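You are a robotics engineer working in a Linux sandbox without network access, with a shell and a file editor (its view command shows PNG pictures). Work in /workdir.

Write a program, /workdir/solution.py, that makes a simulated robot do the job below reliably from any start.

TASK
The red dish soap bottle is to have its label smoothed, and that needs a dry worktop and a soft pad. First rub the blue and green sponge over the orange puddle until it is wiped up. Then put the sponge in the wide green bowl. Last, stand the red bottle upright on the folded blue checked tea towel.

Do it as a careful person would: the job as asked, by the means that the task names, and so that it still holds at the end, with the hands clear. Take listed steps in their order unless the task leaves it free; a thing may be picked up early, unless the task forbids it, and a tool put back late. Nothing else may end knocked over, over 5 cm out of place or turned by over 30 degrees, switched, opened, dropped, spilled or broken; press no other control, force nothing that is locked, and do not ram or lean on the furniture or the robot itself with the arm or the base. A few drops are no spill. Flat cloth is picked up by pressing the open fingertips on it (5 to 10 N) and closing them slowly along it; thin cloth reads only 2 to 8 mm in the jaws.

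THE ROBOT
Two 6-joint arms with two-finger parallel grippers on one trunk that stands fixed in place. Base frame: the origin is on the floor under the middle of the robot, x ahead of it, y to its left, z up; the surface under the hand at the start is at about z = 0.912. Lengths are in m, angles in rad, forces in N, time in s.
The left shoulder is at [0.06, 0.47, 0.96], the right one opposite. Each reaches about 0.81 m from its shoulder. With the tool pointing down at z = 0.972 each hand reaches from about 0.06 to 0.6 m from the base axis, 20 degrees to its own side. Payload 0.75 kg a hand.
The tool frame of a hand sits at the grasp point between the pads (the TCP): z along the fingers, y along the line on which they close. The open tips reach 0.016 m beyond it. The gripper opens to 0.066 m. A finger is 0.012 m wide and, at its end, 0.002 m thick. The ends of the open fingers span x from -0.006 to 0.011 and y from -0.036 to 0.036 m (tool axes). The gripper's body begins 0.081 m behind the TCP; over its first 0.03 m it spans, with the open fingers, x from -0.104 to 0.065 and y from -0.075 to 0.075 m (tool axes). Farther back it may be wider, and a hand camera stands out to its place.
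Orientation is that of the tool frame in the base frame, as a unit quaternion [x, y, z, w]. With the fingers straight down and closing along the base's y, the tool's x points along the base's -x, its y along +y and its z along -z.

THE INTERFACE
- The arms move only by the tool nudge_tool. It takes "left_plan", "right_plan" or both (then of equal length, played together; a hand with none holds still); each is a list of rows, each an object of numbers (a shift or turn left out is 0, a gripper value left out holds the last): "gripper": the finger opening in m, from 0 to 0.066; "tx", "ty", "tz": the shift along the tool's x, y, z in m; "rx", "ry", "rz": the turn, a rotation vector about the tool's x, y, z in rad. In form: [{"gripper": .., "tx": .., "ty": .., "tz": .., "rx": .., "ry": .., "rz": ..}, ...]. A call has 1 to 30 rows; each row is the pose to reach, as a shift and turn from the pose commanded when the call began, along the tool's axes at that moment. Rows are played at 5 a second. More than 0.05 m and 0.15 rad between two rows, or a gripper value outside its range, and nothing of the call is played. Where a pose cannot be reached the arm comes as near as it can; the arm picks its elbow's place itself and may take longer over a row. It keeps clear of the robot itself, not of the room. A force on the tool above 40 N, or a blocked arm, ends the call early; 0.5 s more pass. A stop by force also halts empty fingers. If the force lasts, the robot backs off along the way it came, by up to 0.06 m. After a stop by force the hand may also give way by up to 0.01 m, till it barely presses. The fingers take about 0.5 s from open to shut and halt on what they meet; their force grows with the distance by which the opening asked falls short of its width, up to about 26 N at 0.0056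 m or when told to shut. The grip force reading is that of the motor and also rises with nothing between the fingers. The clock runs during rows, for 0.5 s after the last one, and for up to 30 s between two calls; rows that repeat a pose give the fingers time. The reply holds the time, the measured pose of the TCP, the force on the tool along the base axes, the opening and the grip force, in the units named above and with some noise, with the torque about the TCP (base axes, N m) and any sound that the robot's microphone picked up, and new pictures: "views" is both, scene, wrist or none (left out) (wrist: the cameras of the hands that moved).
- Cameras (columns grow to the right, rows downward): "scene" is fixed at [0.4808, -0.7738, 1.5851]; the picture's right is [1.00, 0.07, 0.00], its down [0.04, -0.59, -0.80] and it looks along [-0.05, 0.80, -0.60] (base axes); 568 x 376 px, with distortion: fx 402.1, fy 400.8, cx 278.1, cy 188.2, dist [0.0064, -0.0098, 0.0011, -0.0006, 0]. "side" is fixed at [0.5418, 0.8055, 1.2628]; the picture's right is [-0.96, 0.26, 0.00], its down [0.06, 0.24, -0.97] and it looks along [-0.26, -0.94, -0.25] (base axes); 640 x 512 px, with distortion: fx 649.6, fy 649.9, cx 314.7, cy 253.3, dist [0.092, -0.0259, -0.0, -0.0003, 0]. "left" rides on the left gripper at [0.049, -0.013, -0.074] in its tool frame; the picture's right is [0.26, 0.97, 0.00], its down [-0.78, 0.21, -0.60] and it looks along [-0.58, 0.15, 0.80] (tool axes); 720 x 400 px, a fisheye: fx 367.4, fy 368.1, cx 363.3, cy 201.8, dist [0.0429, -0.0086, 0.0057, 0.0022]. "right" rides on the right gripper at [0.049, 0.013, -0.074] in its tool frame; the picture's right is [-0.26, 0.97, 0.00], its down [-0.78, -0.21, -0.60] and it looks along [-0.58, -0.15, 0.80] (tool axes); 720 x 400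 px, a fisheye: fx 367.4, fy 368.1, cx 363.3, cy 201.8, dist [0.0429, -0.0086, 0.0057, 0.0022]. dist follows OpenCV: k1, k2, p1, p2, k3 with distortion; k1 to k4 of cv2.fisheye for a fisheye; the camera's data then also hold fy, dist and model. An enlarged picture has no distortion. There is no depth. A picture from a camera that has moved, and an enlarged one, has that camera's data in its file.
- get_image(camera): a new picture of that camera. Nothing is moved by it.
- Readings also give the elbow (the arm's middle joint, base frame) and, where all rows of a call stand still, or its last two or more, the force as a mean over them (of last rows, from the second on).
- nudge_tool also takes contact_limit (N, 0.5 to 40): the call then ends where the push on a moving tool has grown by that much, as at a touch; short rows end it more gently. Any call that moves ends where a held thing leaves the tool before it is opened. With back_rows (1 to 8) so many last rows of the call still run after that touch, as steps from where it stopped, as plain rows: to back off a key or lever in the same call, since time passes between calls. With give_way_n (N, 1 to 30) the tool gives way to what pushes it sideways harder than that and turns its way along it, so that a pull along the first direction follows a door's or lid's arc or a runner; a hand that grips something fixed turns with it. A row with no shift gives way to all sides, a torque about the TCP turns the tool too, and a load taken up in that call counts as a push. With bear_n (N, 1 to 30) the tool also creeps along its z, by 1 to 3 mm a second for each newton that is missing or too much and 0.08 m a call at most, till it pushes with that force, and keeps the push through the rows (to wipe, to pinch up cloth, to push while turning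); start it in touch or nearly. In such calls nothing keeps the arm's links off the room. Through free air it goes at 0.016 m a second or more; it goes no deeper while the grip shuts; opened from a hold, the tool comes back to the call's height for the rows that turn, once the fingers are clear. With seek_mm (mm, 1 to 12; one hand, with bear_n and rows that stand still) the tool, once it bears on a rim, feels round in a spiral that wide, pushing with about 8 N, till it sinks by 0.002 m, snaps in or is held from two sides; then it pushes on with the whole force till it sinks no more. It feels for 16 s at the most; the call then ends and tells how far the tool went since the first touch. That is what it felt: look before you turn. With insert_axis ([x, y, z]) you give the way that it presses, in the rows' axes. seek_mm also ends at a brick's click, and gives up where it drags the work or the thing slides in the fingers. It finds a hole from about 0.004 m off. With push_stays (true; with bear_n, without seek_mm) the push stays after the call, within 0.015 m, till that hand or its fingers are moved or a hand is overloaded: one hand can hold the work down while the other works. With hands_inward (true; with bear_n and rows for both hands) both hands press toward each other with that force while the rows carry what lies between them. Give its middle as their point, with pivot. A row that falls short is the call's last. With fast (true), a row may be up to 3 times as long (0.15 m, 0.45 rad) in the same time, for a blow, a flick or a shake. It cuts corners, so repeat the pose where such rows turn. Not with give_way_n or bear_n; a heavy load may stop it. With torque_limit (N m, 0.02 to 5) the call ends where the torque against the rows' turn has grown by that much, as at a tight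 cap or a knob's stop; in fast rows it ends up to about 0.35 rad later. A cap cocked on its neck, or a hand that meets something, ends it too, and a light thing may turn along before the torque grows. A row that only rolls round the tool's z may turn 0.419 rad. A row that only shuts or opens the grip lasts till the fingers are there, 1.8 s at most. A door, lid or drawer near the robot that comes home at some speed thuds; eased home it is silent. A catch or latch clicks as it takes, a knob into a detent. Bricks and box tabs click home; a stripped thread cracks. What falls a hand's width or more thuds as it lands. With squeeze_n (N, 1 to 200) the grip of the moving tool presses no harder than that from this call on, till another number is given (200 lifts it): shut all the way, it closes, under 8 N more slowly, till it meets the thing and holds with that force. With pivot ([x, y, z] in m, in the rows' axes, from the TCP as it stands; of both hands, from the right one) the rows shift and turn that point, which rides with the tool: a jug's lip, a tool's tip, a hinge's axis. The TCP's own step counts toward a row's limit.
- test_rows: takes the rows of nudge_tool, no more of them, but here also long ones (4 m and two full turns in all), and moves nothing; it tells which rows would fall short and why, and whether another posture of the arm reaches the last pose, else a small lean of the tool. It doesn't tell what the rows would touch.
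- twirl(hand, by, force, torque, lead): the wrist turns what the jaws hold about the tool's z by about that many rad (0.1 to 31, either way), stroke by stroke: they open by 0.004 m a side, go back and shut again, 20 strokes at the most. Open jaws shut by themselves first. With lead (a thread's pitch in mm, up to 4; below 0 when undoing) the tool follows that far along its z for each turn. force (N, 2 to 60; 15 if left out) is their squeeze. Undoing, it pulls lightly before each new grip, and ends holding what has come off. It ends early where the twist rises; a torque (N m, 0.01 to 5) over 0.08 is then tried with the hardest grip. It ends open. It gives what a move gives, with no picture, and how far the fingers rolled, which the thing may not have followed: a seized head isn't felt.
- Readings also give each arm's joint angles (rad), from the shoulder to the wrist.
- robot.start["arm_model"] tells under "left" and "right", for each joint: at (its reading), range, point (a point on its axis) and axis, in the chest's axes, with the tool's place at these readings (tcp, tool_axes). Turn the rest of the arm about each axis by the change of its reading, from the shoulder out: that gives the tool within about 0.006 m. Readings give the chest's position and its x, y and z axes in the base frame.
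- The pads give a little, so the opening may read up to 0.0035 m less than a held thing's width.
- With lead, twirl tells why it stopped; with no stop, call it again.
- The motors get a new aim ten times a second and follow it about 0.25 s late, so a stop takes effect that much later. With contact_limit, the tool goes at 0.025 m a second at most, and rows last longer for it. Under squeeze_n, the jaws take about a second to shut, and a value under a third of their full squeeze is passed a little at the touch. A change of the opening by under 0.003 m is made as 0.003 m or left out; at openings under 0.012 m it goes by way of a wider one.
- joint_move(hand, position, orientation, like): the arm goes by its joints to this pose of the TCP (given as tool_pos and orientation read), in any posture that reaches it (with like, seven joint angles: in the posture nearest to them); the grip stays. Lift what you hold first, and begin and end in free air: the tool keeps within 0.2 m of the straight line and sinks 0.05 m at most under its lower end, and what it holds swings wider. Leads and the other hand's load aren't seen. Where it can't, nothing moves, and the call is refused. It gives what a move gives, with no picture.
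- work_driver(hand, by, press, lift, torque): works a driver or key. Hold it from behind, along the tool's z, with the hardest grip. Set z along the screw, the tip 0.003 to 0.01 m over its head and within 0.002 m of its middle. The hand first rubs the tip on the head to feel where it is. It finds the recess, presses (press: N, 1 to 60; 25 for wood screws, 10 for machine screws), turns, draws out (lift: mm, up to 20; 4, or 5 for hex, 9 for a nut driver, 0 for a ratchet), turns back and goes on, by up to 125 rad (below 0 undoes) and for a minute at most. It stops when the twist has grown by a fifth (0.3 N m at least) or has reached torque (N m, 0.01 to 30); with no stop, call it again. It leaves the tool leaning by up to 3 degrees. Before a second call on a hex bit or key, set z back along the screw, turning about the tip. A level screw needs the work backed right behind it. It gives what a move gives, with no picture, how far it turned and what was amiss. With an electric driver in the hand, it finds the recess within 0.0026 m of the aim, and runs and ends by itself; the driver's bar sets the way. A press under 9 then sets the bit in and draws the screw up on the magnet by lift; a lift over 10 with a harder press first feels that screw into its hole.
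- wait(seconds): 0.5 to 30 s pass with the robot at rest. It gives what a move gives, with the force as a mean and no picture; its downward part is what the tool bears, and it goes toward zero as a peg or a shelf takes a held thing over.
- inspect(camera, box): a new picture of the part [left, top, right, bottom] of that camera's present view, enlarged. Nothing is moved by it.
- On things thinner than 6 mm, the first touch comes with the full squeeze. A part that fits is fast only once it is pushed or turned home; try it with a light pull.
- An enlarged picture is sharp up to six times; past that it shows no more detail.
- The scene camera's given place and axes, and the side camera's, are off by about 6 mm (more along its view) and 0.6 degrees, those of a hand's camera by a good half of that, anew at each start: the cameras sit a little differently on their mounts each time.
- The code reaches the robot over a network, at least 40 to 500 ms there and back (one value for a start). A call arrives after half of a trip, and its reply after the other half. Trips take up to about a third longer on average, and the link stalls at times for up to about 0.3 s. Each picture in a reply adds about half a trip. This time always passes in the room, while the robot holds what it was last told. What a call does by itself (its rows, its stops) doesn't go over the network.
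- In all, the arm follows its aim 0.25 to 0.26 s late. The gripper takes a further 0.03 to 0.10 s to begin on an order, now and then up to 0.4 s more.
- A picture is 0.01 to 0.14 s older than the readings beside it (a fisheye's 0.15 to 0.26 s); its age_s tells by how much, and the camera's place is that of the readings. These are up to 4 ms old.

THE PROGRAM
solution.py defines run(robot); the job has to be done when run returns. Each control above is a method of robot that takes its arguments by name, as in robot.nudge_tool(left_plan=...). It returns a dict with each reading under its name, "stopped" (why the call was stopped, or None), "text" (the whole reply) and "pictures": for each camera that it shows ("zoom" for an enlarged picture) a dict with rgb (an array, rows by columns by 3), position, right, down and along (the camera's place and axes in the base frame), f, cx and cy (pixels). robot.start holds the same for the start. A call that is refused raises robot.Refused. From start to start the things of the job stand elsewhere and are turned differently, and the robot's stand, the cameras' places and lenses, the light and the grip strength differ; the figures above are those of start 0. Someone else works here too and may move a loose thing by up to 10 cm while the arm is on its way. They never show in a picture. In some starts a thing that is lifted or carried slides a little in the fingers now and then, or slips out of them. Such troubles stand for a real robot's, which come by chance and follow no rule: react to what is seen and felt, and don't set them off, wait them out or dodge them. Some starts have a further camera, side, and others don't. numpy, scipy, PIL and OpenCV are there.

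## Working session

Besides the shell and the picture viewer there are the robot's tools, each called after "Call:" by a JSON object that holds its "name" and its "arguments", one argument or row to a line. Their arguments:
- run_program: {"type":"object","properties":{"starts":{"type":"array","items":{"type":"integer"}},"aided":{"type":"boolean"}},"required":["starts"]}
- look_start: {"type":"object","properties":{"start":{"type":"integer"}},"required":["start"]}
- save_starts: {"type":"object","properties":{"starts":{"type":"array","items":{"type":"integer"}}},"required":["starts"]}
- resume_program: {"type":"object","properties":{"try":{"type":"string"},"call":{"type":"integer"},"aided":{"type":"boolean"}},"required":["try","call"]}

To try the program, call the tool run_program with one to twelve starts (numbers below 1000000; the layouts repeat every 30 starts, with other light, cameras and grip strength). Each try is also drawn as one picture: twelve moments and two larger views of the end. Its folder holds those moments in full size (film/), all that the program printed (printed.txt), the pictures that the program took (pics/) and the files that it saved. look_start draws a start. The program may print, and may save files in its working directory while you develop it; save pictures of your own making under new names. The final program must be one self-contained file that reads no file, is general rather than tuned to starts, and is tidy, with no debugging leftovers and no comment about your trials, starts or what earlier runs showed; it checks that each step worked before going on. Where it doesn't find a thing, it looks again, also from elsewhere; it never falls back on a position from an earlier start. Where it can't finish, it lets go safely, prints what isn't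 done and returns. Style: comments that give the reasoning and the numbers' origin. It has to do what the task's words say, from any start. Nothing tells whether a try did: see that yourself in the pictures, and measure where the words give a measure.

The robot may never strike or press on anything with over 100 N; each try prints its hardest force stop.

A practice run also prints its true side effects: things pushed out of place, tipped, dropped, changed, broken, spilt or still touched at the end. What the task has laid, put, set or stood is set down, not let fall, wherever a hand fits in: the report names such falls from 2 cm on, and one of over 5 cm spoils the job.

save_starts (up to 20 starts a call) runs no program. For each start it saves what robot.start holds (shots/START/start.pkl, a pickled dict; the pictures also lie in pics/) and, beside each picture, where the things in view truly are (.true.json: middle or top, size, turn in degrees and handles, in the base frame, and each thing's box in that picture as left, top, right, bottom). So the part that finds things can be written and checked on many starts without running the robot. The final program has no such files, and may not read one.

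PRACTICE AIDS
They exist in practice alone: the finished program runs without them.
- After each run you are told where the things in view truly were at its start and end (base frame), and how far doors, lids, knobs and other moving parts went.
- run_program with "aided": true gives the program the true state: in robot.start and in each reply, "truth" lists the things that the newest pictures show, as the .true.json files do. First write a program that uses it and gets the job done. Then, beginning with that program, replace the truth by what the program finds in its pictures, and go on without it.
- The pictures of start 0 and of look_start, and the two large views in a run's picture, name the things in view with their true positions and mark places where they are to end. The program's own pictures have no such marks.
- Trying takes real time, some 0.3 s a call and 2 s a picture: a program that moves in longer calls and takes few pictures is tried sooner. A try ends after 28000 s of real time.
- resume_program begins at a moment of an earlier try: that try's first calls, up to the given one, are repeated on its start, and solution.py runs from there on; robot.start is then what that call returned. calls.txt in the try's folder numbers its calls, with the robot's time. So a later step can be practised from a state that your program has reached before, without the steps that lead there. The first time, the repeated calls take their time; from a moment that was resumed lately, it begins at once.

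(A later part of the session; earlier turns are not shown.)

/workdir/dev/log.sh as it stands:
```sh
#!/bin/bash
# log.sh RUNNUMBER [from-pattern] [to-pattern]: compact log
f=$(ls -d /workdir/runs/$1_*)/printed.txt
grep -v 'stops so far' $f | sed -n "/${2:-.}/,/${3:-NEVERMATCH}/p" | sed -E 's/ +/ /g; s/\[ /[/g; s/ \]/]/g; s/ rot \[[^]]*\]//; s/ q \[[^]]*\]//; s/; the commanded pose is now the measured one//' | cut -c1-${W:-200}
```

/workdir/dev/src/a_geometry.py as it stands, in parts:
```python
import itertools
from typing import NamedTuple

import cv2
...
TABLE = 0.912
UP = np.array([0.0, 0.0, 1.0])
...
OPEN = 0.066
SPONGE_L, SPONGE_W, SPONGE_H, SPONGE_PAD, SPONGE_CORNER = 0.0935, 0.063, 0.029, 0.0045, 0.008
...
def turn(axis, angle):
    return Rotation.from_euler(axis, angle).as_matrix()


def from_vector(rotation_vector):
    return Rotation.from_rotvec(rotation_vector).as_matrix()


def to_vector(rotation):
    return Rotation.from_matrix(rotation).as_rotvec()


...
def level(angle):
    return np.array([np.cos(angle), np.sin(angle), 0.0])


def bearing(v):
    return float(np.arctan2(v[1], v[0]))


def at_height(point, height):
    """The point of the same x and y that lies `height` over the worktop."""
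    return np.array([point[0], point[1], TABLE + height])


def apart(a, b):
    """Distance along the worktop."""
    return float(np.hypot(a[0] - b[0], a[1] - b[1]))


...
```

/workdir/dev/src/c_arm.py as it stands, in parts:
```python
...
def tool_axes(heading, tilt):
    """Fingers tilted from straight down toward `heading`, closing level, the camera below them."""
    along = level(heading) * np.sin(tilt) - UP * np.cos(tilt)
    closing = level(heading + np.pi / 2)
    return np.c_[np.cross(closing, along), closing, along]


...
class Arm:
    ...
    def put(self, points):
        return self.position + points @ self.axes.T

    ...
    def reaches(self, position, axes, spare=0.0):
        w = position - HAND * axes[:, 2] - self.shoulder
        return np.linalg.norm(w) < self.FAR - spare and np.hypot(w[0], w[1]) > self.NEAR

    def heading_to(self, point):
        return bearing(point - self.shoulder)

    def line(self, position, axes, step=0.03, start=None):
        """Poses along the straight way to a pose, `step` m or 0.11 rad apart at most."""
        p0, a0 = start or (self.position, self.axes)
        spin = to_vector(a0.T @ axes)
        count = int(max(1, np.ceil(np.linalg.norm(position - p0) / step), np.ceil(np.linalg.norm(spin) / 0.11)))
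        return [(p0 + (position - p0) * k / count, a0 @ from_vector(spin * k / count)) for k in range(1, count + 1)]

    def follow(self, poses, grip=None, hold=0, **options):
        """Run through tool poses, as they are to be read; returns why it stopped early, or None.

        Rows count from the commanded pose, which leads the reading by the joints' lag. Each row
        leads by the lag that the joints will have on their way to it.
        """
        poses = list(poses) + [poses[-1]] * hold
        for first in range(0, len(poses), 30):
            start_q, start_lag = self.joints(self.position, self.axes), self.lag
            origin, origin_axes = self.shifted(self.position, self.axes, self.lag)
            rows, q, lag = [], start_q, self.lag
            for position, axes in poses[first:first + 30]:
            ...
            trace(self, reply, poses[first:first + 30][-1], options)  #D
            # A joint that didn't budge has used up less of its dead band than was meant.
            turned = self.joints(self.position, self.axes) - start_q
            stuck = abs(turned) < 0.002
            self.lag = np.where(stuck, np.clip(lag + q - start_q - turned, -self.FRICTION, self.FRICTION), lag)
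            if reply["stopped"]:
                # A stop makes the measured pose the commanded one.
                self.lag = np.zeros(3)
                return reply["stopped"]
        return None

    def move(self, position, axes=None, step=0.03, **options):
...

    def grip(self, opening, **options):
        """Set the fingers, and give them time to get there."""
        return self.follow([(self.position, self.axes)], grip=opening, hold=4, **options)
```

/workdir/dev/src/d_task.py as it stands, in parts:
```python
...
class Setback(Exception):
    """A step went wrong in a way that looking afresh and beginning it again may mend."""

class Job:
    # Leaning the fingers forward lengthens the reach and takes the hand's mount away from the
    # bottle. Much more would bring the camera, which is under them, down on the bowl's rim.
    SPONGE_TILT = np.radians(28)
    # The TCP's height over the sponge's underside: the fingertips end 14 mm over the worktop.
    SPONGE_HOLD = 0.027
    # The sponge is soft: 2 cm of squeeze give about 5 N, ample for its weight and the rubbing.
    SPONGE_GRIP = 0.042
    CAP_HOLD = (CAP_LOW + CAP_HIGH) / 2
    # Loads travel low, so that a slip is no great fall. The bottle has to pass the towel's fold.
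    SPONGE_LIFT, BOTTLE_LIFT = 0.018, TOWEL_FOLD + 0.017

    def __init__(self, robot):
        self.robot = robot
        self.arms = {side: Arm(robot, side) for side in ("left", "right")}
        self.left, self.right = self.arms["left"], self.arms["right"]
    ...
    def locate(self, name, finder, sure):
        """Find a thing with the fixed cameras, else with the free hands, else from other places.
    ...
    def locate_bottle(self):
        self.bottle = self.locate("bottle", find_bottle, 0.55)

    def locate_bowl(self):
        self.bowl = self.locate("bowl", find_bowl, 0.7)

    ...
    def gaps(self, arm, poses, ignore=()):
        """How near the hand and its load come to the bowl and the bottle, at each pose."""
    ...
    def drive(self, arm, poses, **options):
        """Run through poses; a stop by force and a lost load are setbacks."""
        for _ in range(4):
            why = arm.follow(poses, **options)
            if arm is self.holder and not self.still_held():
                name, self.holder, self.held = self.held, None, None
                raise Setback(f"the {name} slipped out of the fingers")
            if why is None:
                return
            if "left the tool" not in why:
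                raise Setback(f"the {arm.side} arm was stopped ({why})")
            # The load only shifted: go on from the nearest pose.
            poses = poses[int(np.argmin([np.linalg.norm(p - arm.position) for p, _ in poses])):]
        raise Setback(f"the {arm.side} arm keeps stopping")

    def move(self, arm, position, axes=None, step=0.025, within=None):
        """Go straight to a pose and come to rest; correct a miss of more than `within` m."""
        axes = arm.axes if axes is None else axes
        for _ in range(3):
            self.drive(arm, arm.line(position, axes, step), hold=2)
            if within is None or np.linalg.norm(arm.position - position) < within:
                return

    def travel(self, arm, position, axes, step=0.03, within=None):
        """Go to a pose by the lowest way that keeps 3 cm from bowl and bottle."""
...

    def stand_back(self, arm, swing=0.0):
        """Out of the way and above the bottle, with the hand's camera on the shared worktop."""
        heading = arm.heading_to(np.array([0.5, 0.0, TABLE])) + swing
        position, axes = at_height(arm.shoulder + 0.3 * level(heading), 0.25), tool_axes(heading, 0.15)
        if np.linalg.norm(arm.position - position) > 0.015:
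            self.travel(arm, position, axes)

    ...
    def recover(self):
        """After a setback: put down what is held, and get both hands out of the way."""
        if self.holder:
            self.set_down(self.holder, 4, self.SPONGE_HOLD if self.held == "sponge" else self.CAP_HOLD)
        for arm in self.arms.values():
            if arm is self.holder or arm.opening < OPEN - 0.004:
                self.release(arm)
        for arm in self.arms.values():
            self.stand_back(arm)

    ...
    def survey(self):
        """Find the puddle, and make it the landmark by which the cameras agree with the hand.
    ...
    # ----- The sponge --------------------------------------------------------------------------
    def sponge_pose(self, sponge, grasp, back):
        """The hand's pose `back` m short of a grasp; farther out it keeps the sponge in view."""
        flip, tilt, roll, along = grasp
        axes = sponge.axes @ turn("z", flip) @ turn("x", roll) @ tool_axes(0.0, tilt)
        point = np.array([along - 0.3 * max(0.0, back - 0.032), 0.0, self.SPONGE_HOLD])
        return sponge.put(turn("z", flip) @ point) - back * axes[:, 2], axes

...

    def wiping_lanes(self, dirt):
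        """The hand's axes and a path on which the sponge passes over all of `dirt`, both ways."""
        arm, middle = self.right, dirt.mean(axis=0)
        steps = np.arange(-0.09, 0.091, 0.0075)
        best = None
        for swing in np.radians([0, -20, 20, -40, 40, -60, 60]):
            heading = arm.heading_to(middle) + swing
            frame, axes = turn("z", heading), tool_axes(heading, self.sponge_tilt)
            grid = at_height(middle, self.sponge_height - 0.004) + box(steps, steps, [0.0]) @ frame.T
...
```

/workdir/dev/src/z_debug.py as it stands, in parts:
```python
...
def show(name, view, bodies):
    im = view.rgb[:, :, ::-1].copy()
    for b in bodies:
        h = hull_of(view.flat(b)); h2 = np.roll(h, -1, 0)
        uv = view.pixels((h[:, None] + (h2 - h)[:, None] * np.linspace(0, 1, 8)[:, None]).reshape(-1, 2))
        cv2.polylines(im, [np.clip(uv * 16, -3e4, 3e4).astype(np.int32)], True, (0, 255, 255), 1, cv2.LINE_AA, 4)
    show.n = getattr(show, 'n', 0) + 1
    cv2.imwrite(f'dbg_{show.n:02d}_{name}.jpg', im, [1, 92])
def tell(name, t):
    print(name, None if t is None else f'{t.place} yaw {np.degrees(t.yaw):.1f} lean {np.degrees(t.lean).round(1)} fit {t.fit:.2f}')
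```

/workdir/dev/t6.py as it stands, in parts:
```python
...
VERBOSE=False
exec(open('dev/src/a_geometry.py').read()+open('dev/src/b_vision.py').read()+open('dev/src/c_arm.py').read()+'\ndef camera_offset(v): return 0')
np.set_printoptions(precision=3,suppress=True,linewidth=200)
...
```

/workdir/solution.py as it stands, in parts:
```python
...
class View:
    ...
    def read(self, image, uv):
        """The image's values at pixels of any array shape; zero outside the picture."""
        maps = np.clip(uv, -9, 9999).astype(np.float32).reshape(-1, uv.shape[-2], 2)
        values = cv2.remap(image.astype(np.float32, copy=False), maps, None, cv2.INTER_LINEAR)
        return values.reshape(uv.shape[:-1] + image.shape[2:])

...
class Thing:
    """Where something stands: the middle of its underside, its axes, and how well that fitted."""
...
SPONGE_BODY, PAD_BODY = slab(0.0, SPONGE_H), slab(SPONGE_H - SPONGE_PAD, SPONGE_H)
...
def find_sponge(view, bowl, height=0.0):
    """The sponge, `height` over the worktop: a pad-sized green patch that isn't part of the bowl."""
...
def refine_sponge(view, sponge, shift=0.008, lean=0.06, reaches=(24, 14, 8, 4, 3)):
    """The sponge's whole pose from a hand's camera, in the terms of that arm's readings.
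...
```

View /workdir/dev/b.png

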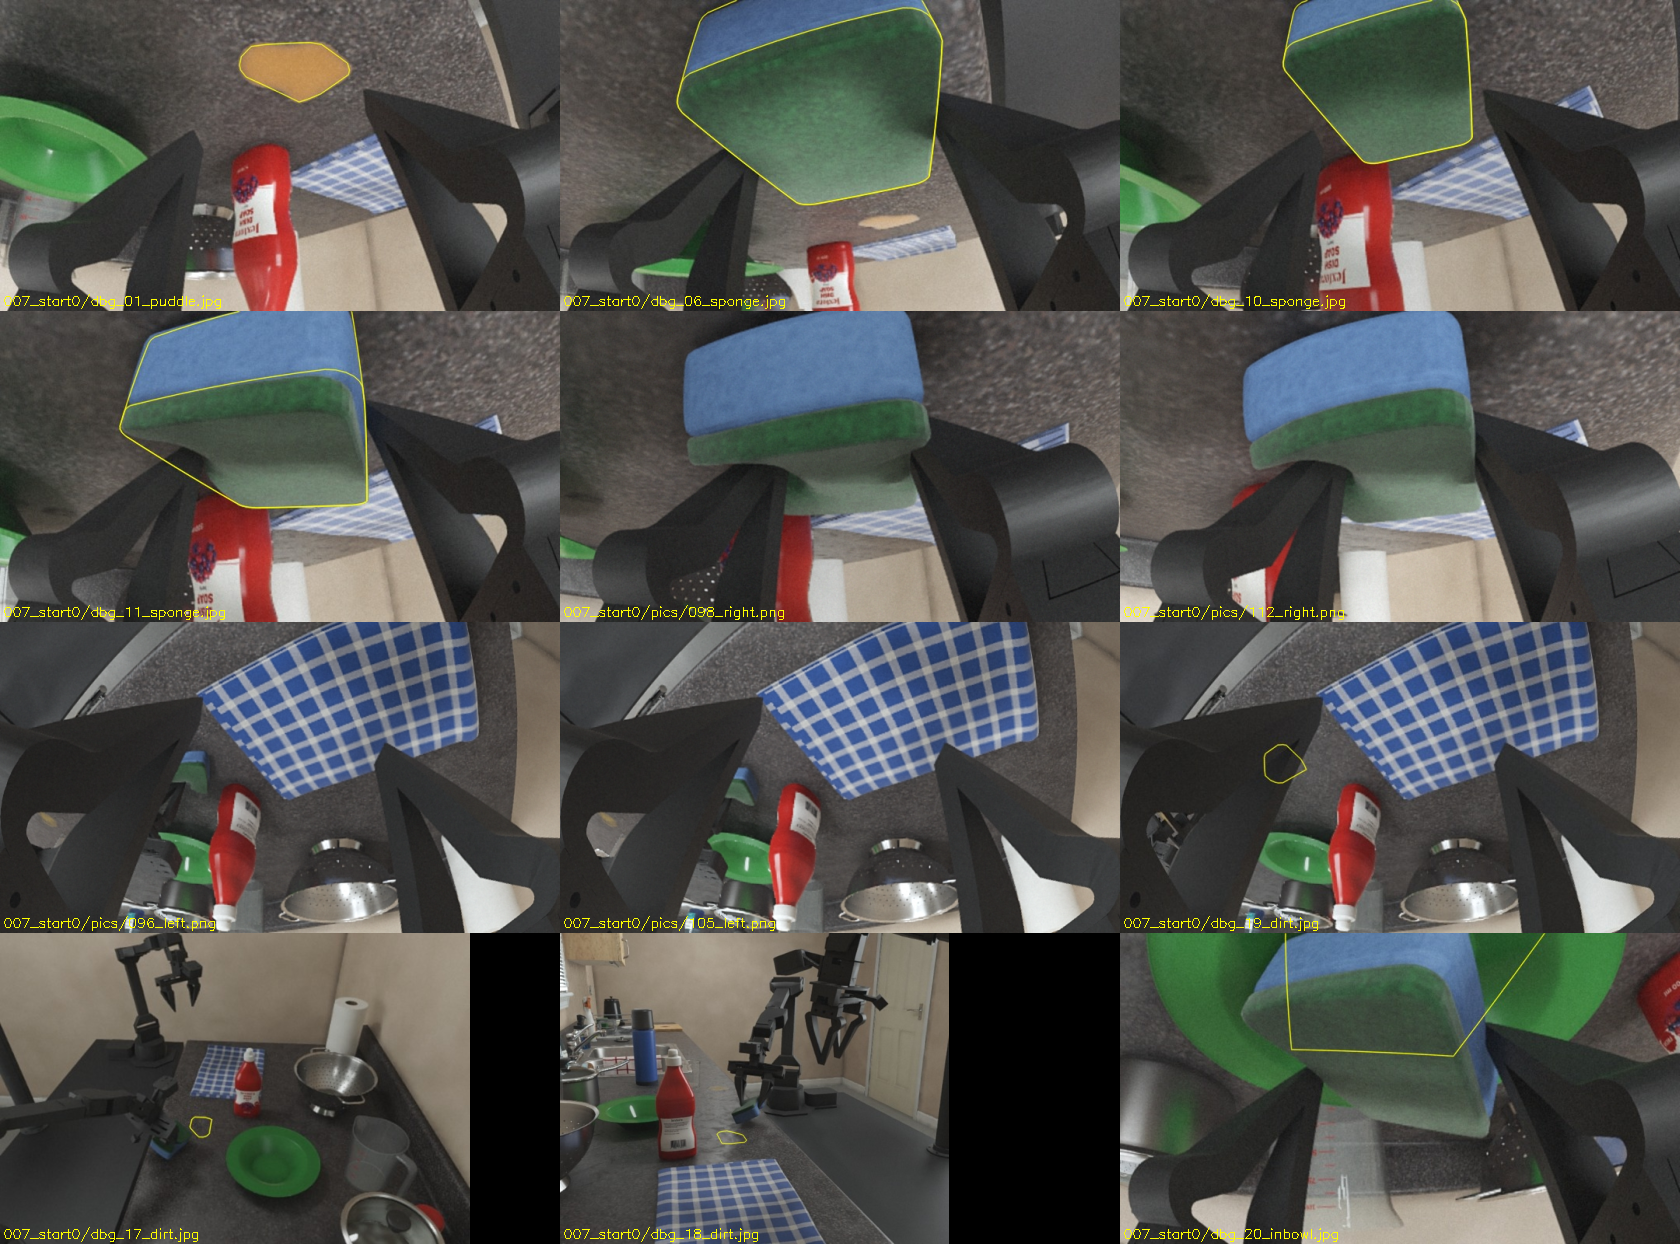

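```bash
cd /workdir && python3 - <<'E'
p='dev/src/c_arm.py'; s=open(p).read()
s=s.replace('''        """Run through tool poses, as they are to be read; returns why it stopped early, or None.

''','''        """Run through tool poses, as they are to be read.

        Returns why it stopped early, or None, and the poses that are left then.
''')
s=s.replace('''                return reply["stopped"]
        return None
''','''                row = re.search(r"row (\\d+)", reply["stopped"])
                return reply["stopped"], poses[first + (int(row[1]) - 1 if row else 0):]
        return None, []
''')
a=s.index('    def move(self'); b=s.index('    def grip(')
s=s[:a]+s[b:]
s=s.replace("        return self.follow([(self.position, self.axes)], grip=opening, hold=4, **options)","        self.follow([(self.position, self.axes)], grip=opening, hold=4, **options)")
open(p,'w').write(s)
p='dev/src/a_geometry.py'; s=open(p).read()
s=s.replace("import itertools\n","import itertools\nimport re\n")
open(p,'w').write(s)

p='dev/src/d_task.py'; s=open(p).read()
s=s.replace('''        for _ in range(4):
            why = arm.follow(poses, **options)
''','''        for _ in range(12):
            why, poses = arm.follow(poses, **options)
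''')
s=s.replace('''            # The load only shifted: go on from the nearest pose.
            poses = poses[int(np.argmin([np.linalg.norm(p - arm.position) for p, _ in poses])):]
''','''            # The load only shifted in the fingers: go on.
            poses = arm.line(*poses[0], step=0.015) + poses[1:]
            options.pop("hold", None)
''')
s=s.replace('''    def stand_back(self, arm, swing=0.0):
        """Out of the way and above the bottle, with the hand's camera on the shared worktop."""
        heading = arm.heading_to(np.array([0.5, 0.0, TABLE])) + swing
''','''    def stand_back(self, arm, swing=0.0):
        """Out of the way and above the bottle, facing the puddle or else the shared worktop."""
        heading = arm.heading_to(self.puddle.place if self.puddle else np.array([0.4, 0.0, TABLE])) + swing
''')
a=s.index('    def sponge_pose'); b=s.index('    def wiping_lanes')
s=s[:a]+'''    def sponge_pose(self, sponge, grasp, gap, height, roll):
        """The hand's pose with its leading fingertip `gap` m beside the sponge, `height` m up.

        `roll` dips that finger under the other. Higher up the hand keeps back, as its camera looks ahead.
        """
        frame = sponge.axes @ turn("z", grasp.flip)
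        axes = frame @ turn("x", -grasp.side * roll) @ tool_axes(0.0, grasp.tilt)
        back = np.tan(grasp.tilt) * (height - self.TIP_HEIGHT) + 0.3 * max(0.0, height - 0.045)
        tip = sponge.place + frame @ [grasp.along + 0.005 - back, grasp.side * (SPONGE_W / 2 + gap), height]
        return tip - axes @ [0.0026, grasp.side * OPEN / 2, 0.016], axes

    def choose_grasp(self, sponge):
        """Across the sponge's middle if there is room; beside the bowl, off centre."""
        best, least = None, np.inf
        for grasp in map(Grasp._make, itertools.product((0.0, np.pi), (-1, 1), self.SPONGE_TILT + np.radians([0, -12, 8]),
                                                        (0.0, -0.012, 0.012))):
            poses = [self.sponge_pose(sponge, grasp, *stage) for stage in self.HOVER + self.ENTRY]
            if not all(self.right.reaches(*pose) for pose in poses):
                continue
            off_line = abs(bearing(level(sponge.yaw + grasp.flip - self.right.heading_to(sponge.place))))
            crowded = max(0.0, 0.008 - self.gaps(self.right, poses, ["bottle"]).min())
            crowded += 2 * max(0.0, 0.02 - self.gaps(self.right, poses, ["bowl"]).min())
            # In units of 1 mm too little room: a right angle at the wrist counts as 1.2 mm, and
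            # 12 mm off centre as 2 mm. The shove had better go away from the worktop's front edge.
            cost = 1000 * crowded + 0.5 * off_line ** 2 + 10 * abs(grasp.tilt - self.SPONGE_TILT) + 160 * abs(grasp.along)
            cost -= 0.3 * grasp.side * np.sin(sponge.yaw + grasp.flip)
            if cost < least:
                best, least = grasp, cost
        if best is None:
            raise Setback("the sponge is out of reach")
        print('grasp', best, least)  #D
        return best

    def pick_sponge(self):
        """Steer the open fingers round the sponge by the hand's camera, and check how they sit."""
        arm = self.right
        self.locate_bottle()
        self.locate_bowl()
        sponge = self.locate("sponge", lambda view: find_sponge(view, self.bowl), 0.7)
        grasp = self.choose_grasp(sponge)
        self.travel(arm, *self.sponge_pose(sponge, grasp, *self.HOVER[0]))
        view = self.view(arm.side)
        guesses = [sponge, find_sponge(view, self.bowl)]
        sponge = max((refine_sponge(view, guess) for guess in guesses if guess), key=lambda thing: thing.fit)
        tell('sponge first', sponge); show('sponge', view, [sponge.put(PAD_BODY), sponge.put(SPONGE_BODY)])  #D
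        if sponge.fit < 0.6:
            raise Setback("the sponge isn't where it was")
        grasp = self.choose_grasp(sponge)
        if np.linalg.norm(self.sponge_pose(sponge, grasp, *self.HOVER[0])[0] - arm.position) > 0.03:
            self.travel(arm, *self.sponge_pose(sponge, grasp, *self.HOVER[0]))
        for stage in self.HOVER[1:] + self.HOVER[-1:] * 3:
            self.move(arm, *self.sponge_pose(sponge, grasp, *stage), step=0.015)
            view = self.view(arm.side)
            sponge = refine_sponge(view, sponge)
            miss = self.sponge_pose(sponge, grasp, *stage)[0] - arm.position
            tell(f'sponge {stage[1]} miss {(miss * 1000).round(1)}', sponge); show('sponge', view, [sponge.put(PAD_BODY), sponge.put(SPONGE_BODY)])  #D
            if sponge.fit < 0.55:
                raise Setback("the sponge isn't where it was")
            if stage is self.HOVER[-1] and np.linalg.norm(miss) < 0.004:
                break
        stops = [(arm.position, arm.axes)] + [self.sponge_pose(sponge, grasp, *stage) for stage in self.ENTRY]
        self.drive(arm, [pose for a, b in zip(stops, stops[1:]) for pose in arm.line(*b, 0.003, start=a, spin=0.04)], hold=2)
        view = self.view(arm.side)
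        shoved = sponge.place + sponge.axes @ turn("z", grasp.flip) @ [0.0, grasp.side * self.ENTRY[-1][0], 0.0]
        inside = refine_sponge(view, Thing(shoved, sponge.yaw, lean=sponge.lean))
        tell(f'sponge in {(inside.put(0.027 * UP) - arm.position) @ arm.axes}', inside); show('sponge', view, [inside.put(PAD_BODY), inside.put(SPONGE_BODY)])  #D
        # A finger that has come down on the sponge's edge dents and tips it.
        if inside.fit < 0.7 or np.linalg.norm(inside.lean - sponge.lean) > 0.08 or apart(inside.place, shoved) > 0.012:
            self.move(arm, arm.position + 0.05 * UP, step=0.012)
            raise Setback("the fingers didn't come round the sponge")
        arm.grip(self.SPONGE_GRIP)
        self.holder, self.held = arm, "sponge"
        self.load = (inside.put(SPONGE_BODY) - arm.position) @ arm.axes
        self.sponge_tilt = float(np.arccos(-arm.axes[2, 2]))
        self.sponge_height = arm.position[2] - TABLE
        self.move(arm, arm.position + self.SPONGE_LIFT * UP, step=0.009, within=0.005)

'''+s[b:]
s=s.replace('''    # The TCP's height over the sponge's underside: the fingertips end 14 mm over the worktop.
    SPONGE_HOLD = 0.027
''','''    # The fingertips' height as they hold the sponge; their lower corners are 3 mm lower still.
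    TIP_HEIGHT = 0.013
    # The open fingers are only 3 mm wider than the sponge, and the hand is good to 2 mm a side.
    # So one finger leads, comes down with room to spare and shoves the sponge sideways a little;
    # that leaves the whole play to the other finger. Stages, as `sponge_pose` takes them:
    HOVER = [(0.006, 0.12, 0.26), (0.006, 0.07, 0.26), (0.006, 0.041, 0.26)]
    ENTRY = [(0.006, 0.022, 0.26), (-0.004, 0.022, 0.26), (-0.011, 0.021, 0.0), (-0.012, TIP_HEIGHT, 0.0)]
''')
s=s.replace("SPONGE_GRIP = 0.042","SPONGE_GRIP = 0.038")
s=s.replace('''class Job:
''','''class Grasp(NamedTuple):
    """From which end the hand comes, which finger leads, its tilt, and how far off centre it grips."""
    flip: float
    side: int
    tilt: float
    along: float


class Job:
''')
s=s.replace("self.SPONGE_HOLD if","self.sponge_height if")
open(p,'w').write(s)
p='dev/src/c_arm.py'; s=open(p).read()
a=s.index('    def line('); b=s.index('    def follow')
s=s[:a]+'''    def line(self, position, axes, step=0.03, start=None, spin=0.11):
        """Poses along the straight way to a pose, `step` m and `spin` rad apart at most."""
        p0, a0 = start or (self.position, self.axes)
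        way = to_vector(a0.T @ axes)
        count = int(max(1, np.ceil(np.linalg.norm(position - p0) / step), np.ceil(np.linalg.norm(way) / spin)))
        return [(p0 + (position - p0) * k / count, a0 @ from_vector(way * k / count)) for k in range(1, count + 1)]

'''+s[b:]
open(p,'w').write(s)
E
cat > dev/exp4.py <<'E'


def run(robot):
    job = Job(robot); job.survey(); job.pick_sponge(); arm = job.right; P = job.puddle.place
    h = arm.heading_to(P); A = tool_axes(h, job.sponge_tilt); job.stand_back(job.left)
    for depth in (-0.002, 0.0, 0.002, 0.004, 0.006):
        z = job.sponge_height - depth
        a, b = at_height(P, z) - 0.09 * level(h + np.pi / 2), at_height(P, z) + 0.09 * level(h + np.pi / 2)
        if round(depth * 500) % 2 == 0: a, b = b, a
        job.travel(arm, a + 0.012 * UP, A, step=0.02); job.move(arm, a, A, step=0.004, within=0.002)
        job.move(arm, (a + b) / 2, A, step=0.012); job.view('right'); job.view('side')
        job.move(arm, b, A, step=0.012)
        t = [x for x in robot.get_image(camera='scene')['truth'] if 'sponge' in x['name']]; print('DEPTH', depth, t and t[0]['centre'])
        v = job.view('left'); show(f'd{depth}', v, [])
E
cat dev/src/[a-d]_*.py dev/src/z_debug.py dev/exp4.py > solution.py
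```

```text
(no output)
```

Call:
{"name": "run_program", "arguments": {
  "starts": [0],
  "aided": true
}}

```text
start 0: the program ran to its end; ended at 106 s after 68 calls; force stops 0; side effects: block sponge is still touched; picture: runs/008_start0/film.png
truly, at the start (base frame, m): block sponge middle [0.28, -0.316, 0.928]; pasta bowl middle [0.55, -0.2, 0.934], turned -90.0 degrees; dish soap squeeze bottle middle [0.483, 0.019, 1.024], turned -1.0 degrees; tea towel middle [0.418, 0.25, 0.915], its own corners [[0.293, 0.092, 0.913], [0.298, 0.093, 0.915], [0.297, 0.1, 0.916], [0.297, 0.105, 0.918]], 26% lying open; top left unit drawer middle [0.506, 0.17, 0.776], slid to 0.0 (shut 0.0, open 0.6)
truly, at the end (base frame, m): block sponge middle [0.278, 0.013, 0.929]; pasta bowl middle [0.55, -0.2, 0.934], turned -90.0 degrees; dish soap squeeze bottle middle [0.483, 0.019, 1.024], turned -1.0 degrees; tea towel middle [0.418, 0.25, 0.915], its own corners [[0.293, 0.092, 0.913], [0.298, 0.093, 0.915], [0.297, 0.1, 0.916], [0.297, 0.105, 0.918]], 26% lying open; top left unit drawer middle [0.506, 0.17, 0.776], slid to 0.0 (shut 0.0, open 0.6); second left unit drawer middle [0.506, 0.17, 0.623], slid to 0.0 (shut 0.0, open 0.6)
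truly, parts that move: top left unit drawer slides from 0 (shut) to 600 (open) mm: 0 at the start, 0 to 0 on the way, 0 at the end; second left unit drawer slides from 0 (shut) to 600 (open) mm: 0 at the start, 0 to 0 on the way, 0 at the end
.9 q [ 0.76  0.3   1.64  0.18  0.68 -0.33]  
DEPTH 0.0 [0.428, -0.089, 0.929]
  travel right route 1 gap 0.002 wanted -0.003
  [70.1 r] p [ 0.4257 -0.0946  0.9541] err [ 1.3 -1.8 -4.5] rot [-0.5  0.   0.3] F [-3.5, -3.6, -7.6] w 0.039 g 5.5 q [ 0.76  0.3   1.62  0.16  0.72 -0.32]  
  [71.8 r] p [ 0.424  -0.0945  0.9498] err [-0.4 -1.7  3.2] rot [-0.2  0.1  0.1] F [4.1, 2.1, 7.4] w 0.0394 g 6.0 q [ 0.76  0.3   1.64  0.17  0.7  -0.32]  
  [73.3 r] p [ 0.4248 -0.0932  0.9481] err [ 0.4 -0.4  1.5] rot [ 0.2 -0.3 -0.4] F [0.2, -1.7, 6.0] w 0.0394 g 5.8 q [ 0.76  0.3   1.65  0.16  0.68 -0.3 ]  
  [76.2 r] p [ 0.3533 -0.0432  0.9447] err [ 3.4 -0.9 -1.9] rot [-0.5 -0.2 -0.3] F [11.5, 13.5, 5.8] w 0.0394 g 6.4 q [ 0.97  0.28  1.68 -0.01  0.66  0.01]  
  [80.3 r] p [0.2739 0.0098 0.9492] err [-1.5  1.6  2.6] rot [ 0.2 -0.5  0.4] F [-0.2, -6.3, 3.9] w 0.039 g 5.6 q [ 1.19  0.3   1.64 -0.18  0.68  0.32]  
DEPTH 0.002 [0.278, 0.013, 0.929]
  travel right route 1 gap 0.120 wanted 0.030
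  [83.0 r] p [0.2736 0.0101 0.9536] err [-1.8  1.9 -3. ] rot [ 0.   0.6 -0.1] F [2.0, 7.6, -1.0] w 0.039 g 5.7 q [ 1.19  0.3   1.62 -0.15  0.71  0.31]  
  [84.9 r] p [0.2745 0.0076 0.9468] err [-0.9 -0.6  2.2] rot [0.  0.2 0.3] F [1.6, 5.6, 8.0] w 0.0394 g 6.9 q [ 1.19  0.3   1.65 -0.16  0.68  0.31]  
  [86.4 r] p [0.2759 0.0074 0.946 ] err [ 0.5 -0.8  1.4] rot [ 0.3 -0.3 -0.3] F [1.1, 6.4, 8.6] w 0.0394 g 6.6 q [ 1.19  0.3   1.65 -0.18  0.67  0.33]  
  [89.3 r] p [ 0.3445 -0.038   0.944 ] err [-5.4  4.3 -0.6] rot [0.3 0.3 0.1] F [5.4, 16.4, 7.3] w 0.0397 g 6.5 q [ 0.99  0.28  1.69 -0.    0.64  0.01]  
  [93.6 r] p [ 0.4279 -0.0946  0.9478] err [ 3.5 -1.8  3.2] rot [ 0.1  0.1 -0.1] F [-12.5, -9.2, 2.2] w 0.0394 g 5.7 q [ 0.75  0.3   1.63  0.18  0.69 -0.33]  
DEPTH 0.004 [0.428, -0.09, 0.928]
  travel right route 1 gap 0.002 wanted -0.005
  [96.2 r] p [ 0.4266 -0.0938  0.9483] err [ 2.2 -1.  -6.3] rot [-0.4 -0.   0. ] F [7.6, 5.9, -2.1] w 0.0394 g 5.4 q [ 0.76  0.3   1.63  0.16  0.7  -0.31]  
  [97.8 r] p [ 0.4247 -0.0936  0.9442] err [ 0.3 -0.8  1.6] rot [ 0.  -0.2  0.1] F [8.8, 9.0, 7.6] w 0.0397 g 6.5 q [ 0.76  0.3   1.65  0.17  0.67 -0.32]  
  [100.8 r] p [ 0.3545 -0.0465  0.9438] err [ 4.6 -4.2  1.2] rot [-0.5 -0.4 -0.3] F [13.1, 9.5, 5.2] w 0.0394 g 6.3 q [ 0.97  0.28  1.69 -0.01  0.65  0.  ]  
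  [105.0 r] p [0.2741 0.01   0.9468] err [-1.3  1.8  4.2] rot [ 0.4 -0.3  0.2] F [-3.3, -14.9, 0.4] w 0.0394 g 5.7 q [ 1.19  0.3   1.65 -0.18  0.67  0.32]  
DEPTH 0.006 [0.278, 0.013, 0.929]
```

```bash
cd /workdir && dev/log.sh 008 'grasp' 'DEPTH 0.0 '; R=runs/008_start0; python3 - <<'E'
import cv2,numpy as np,glob
R='/workdir/runs/008_start0/'
d=sorted(glob.glob(R+'dbg_*_d*.jpg')); top=np.hstack([cv2.resize(cv2.imread(f)[110:230,290:430],(336,288)) for f in d])
s=sorted(glob.glob(R+'dbg_*sponge.jpg'))[-2:]+sorted(glob.glob(R+'pics/*right.png'))[-5::4]+[sorted(glob.glob(R+'pics/*side.png'))[-1]]
m=[cv2.resize(cv2.imread(f),(560,311)) for f in s[:4]]
z=cv2.resize(cv2.imread(s[4])[230:380,180:450],(560,311))
cv2.imwrite('/workdir/dev/b.png',np.vstack([top,np.hstack(m[:3]),np.hstack([m[3],z,cv2.resize(cv2.imread(d[-1]),(560,311))])]))
E
```

```text
grasp Grasp(flip=0.0, side=1, tilt=np.float64(0.4886921905584123), along=0.0) -0.06767669876131471
 travel right route 1 gap 0.230 wanted 0.030
 [21.4 r] p [0.2475 -0.3838 1.056] err [-2.4 -1.4 0.7] F [8.8, 2.3, 8.0] w 0.0659 g 0.0 
sponge first [0.2798 -0.3112 0.9253] yaw 74.4 lean [2.4 0.1] fit 1.00
grasp Grasp(flip=0.0, side=1, tilt=np.float64(0.4886921905584123), along=0.0) -0.062190082322289425
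 [24.3 r] p [0.2595 -0.3484 1.0161] err [-1.1 0.8 -1.] F [-2.0, -4.0, 9.1] w 0.0659 g 0.0 
sponge 0.07 miss [0.9 -1.6 -1.4] [0.2786 -0.3124 0.9225] yaw 73.9 lean [2.3 1.] fit 1.00
 [26.7 r] p [0.2665 -0.3272 0.9862] err [0.2 -0.4 -0.3] F [-0.3, -3.7, 7.7] w 0.0659 g 0.1 
sponge 0.041 miss [-0.9 -0.7 -1.4] [0.2781 -0.3137 0.9208] yaw 73.5 lean [2.2 0.8] fit 1.00
 [33.3 r] p [0.2915 -0.3193 0.9492] err [0.1 -0.4 0.4] F [0.7, -2.4, 8.7] w 0.0659 g 0.1 
sponge in [-0.0002 0.0014 0.0031] [0.2909 -0.3161 0.9197] yaw 73.2 lean [2.4 -0.6] fit 0.97
 [36.2 r] p [0.2911 -0.3181 0.9486] err [-0.4 1.2 -0.6] F [-2.7, 1.1, -0.4] w 0.0394 g 5.9 stopped in row 4 (right hand): the held thing left the tool 
 [38.2 r] p [0.2914 -0.3181 0.9636] err [0.3 0. -3.] F [1.6, 1.1, -10.6] w 0.039 g 5.6 
 travel left route 1 gap 0.245 wanted 0.030
 [39.9 l] p [0.2087 0.2066 1.1621] err [0.9 -2.3 0.1] F [-5.3, 9.5, -10.7] w 0.0659 g 0.1 
 travel right route 1 gap 0.005 wanted 0.002
 [44.0 r] p [0.4254 -0.0943 0.9626] err [1. -1.5 0.] F [-11.8, -13.0, -3.3] w 0.039 g 5.5 
 [46.1 r] p [0.4228 -0.0931 0.9511] err [-1.6 -0.3 0.5] F [-1.9, -0.1, 4.6] w 0.039 g 5.9 
 [49.0 r] p [0.3539 -0.0438 0.9462] err [4. -1.5 -4.4] F [12.1, 13.4, 3.5] w 0.0394 g 5.3 
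 [53.1 r] p [0.2735 0.0102 0.9541] err [-1.9 2. 3.5] F [-5.1, -16.8, -1.9] w 0.039 g 5.1 
DEPTH -0.002 [0.277, 0.014, 0.932]
 travel right route 1 gap 0.120 wanted 0.030
 [55.9 r] p [0.275 0.0085 0.9554] err [-0.4 0.3 -5.2] F [-1.7, -3.2, -7.9] w 0.039 g 5.7 
 [57.6 r] p [0.275 0.0068 0.951] err [-0.4 -1.4 2.4] F [2.4, 4.7, 6.5] w 0.039 g 5.6 
 [59.1 r] p [0.2751 0.007 0.9507] err [-0.3 -1.2 2.1] F [-0.5, -0.9, 7.0] w 0.039 g 5.8 
 [60.5 r] p [0.2761 0.0092 0.9502] err [0.7 1. 1.6] F [-5.5, -15.9, 1.2] w 0.039 g 5.5 
 [63.4 r] p [0.3465 -0.0393 0.9463] err [-3.4 3. -2.3] F [5.6, 14.7, 2.6] w 0.0394 g 5.8 
 [67.4 r] p [0.4271 -0.0932 0.9515] err [2.7 -0.4 2.9] F [-13.7, -10.4, -2.1] w 0.039 g 5.9 
DEPTH 0.0 [0.428, -0.089, 0.929]
```

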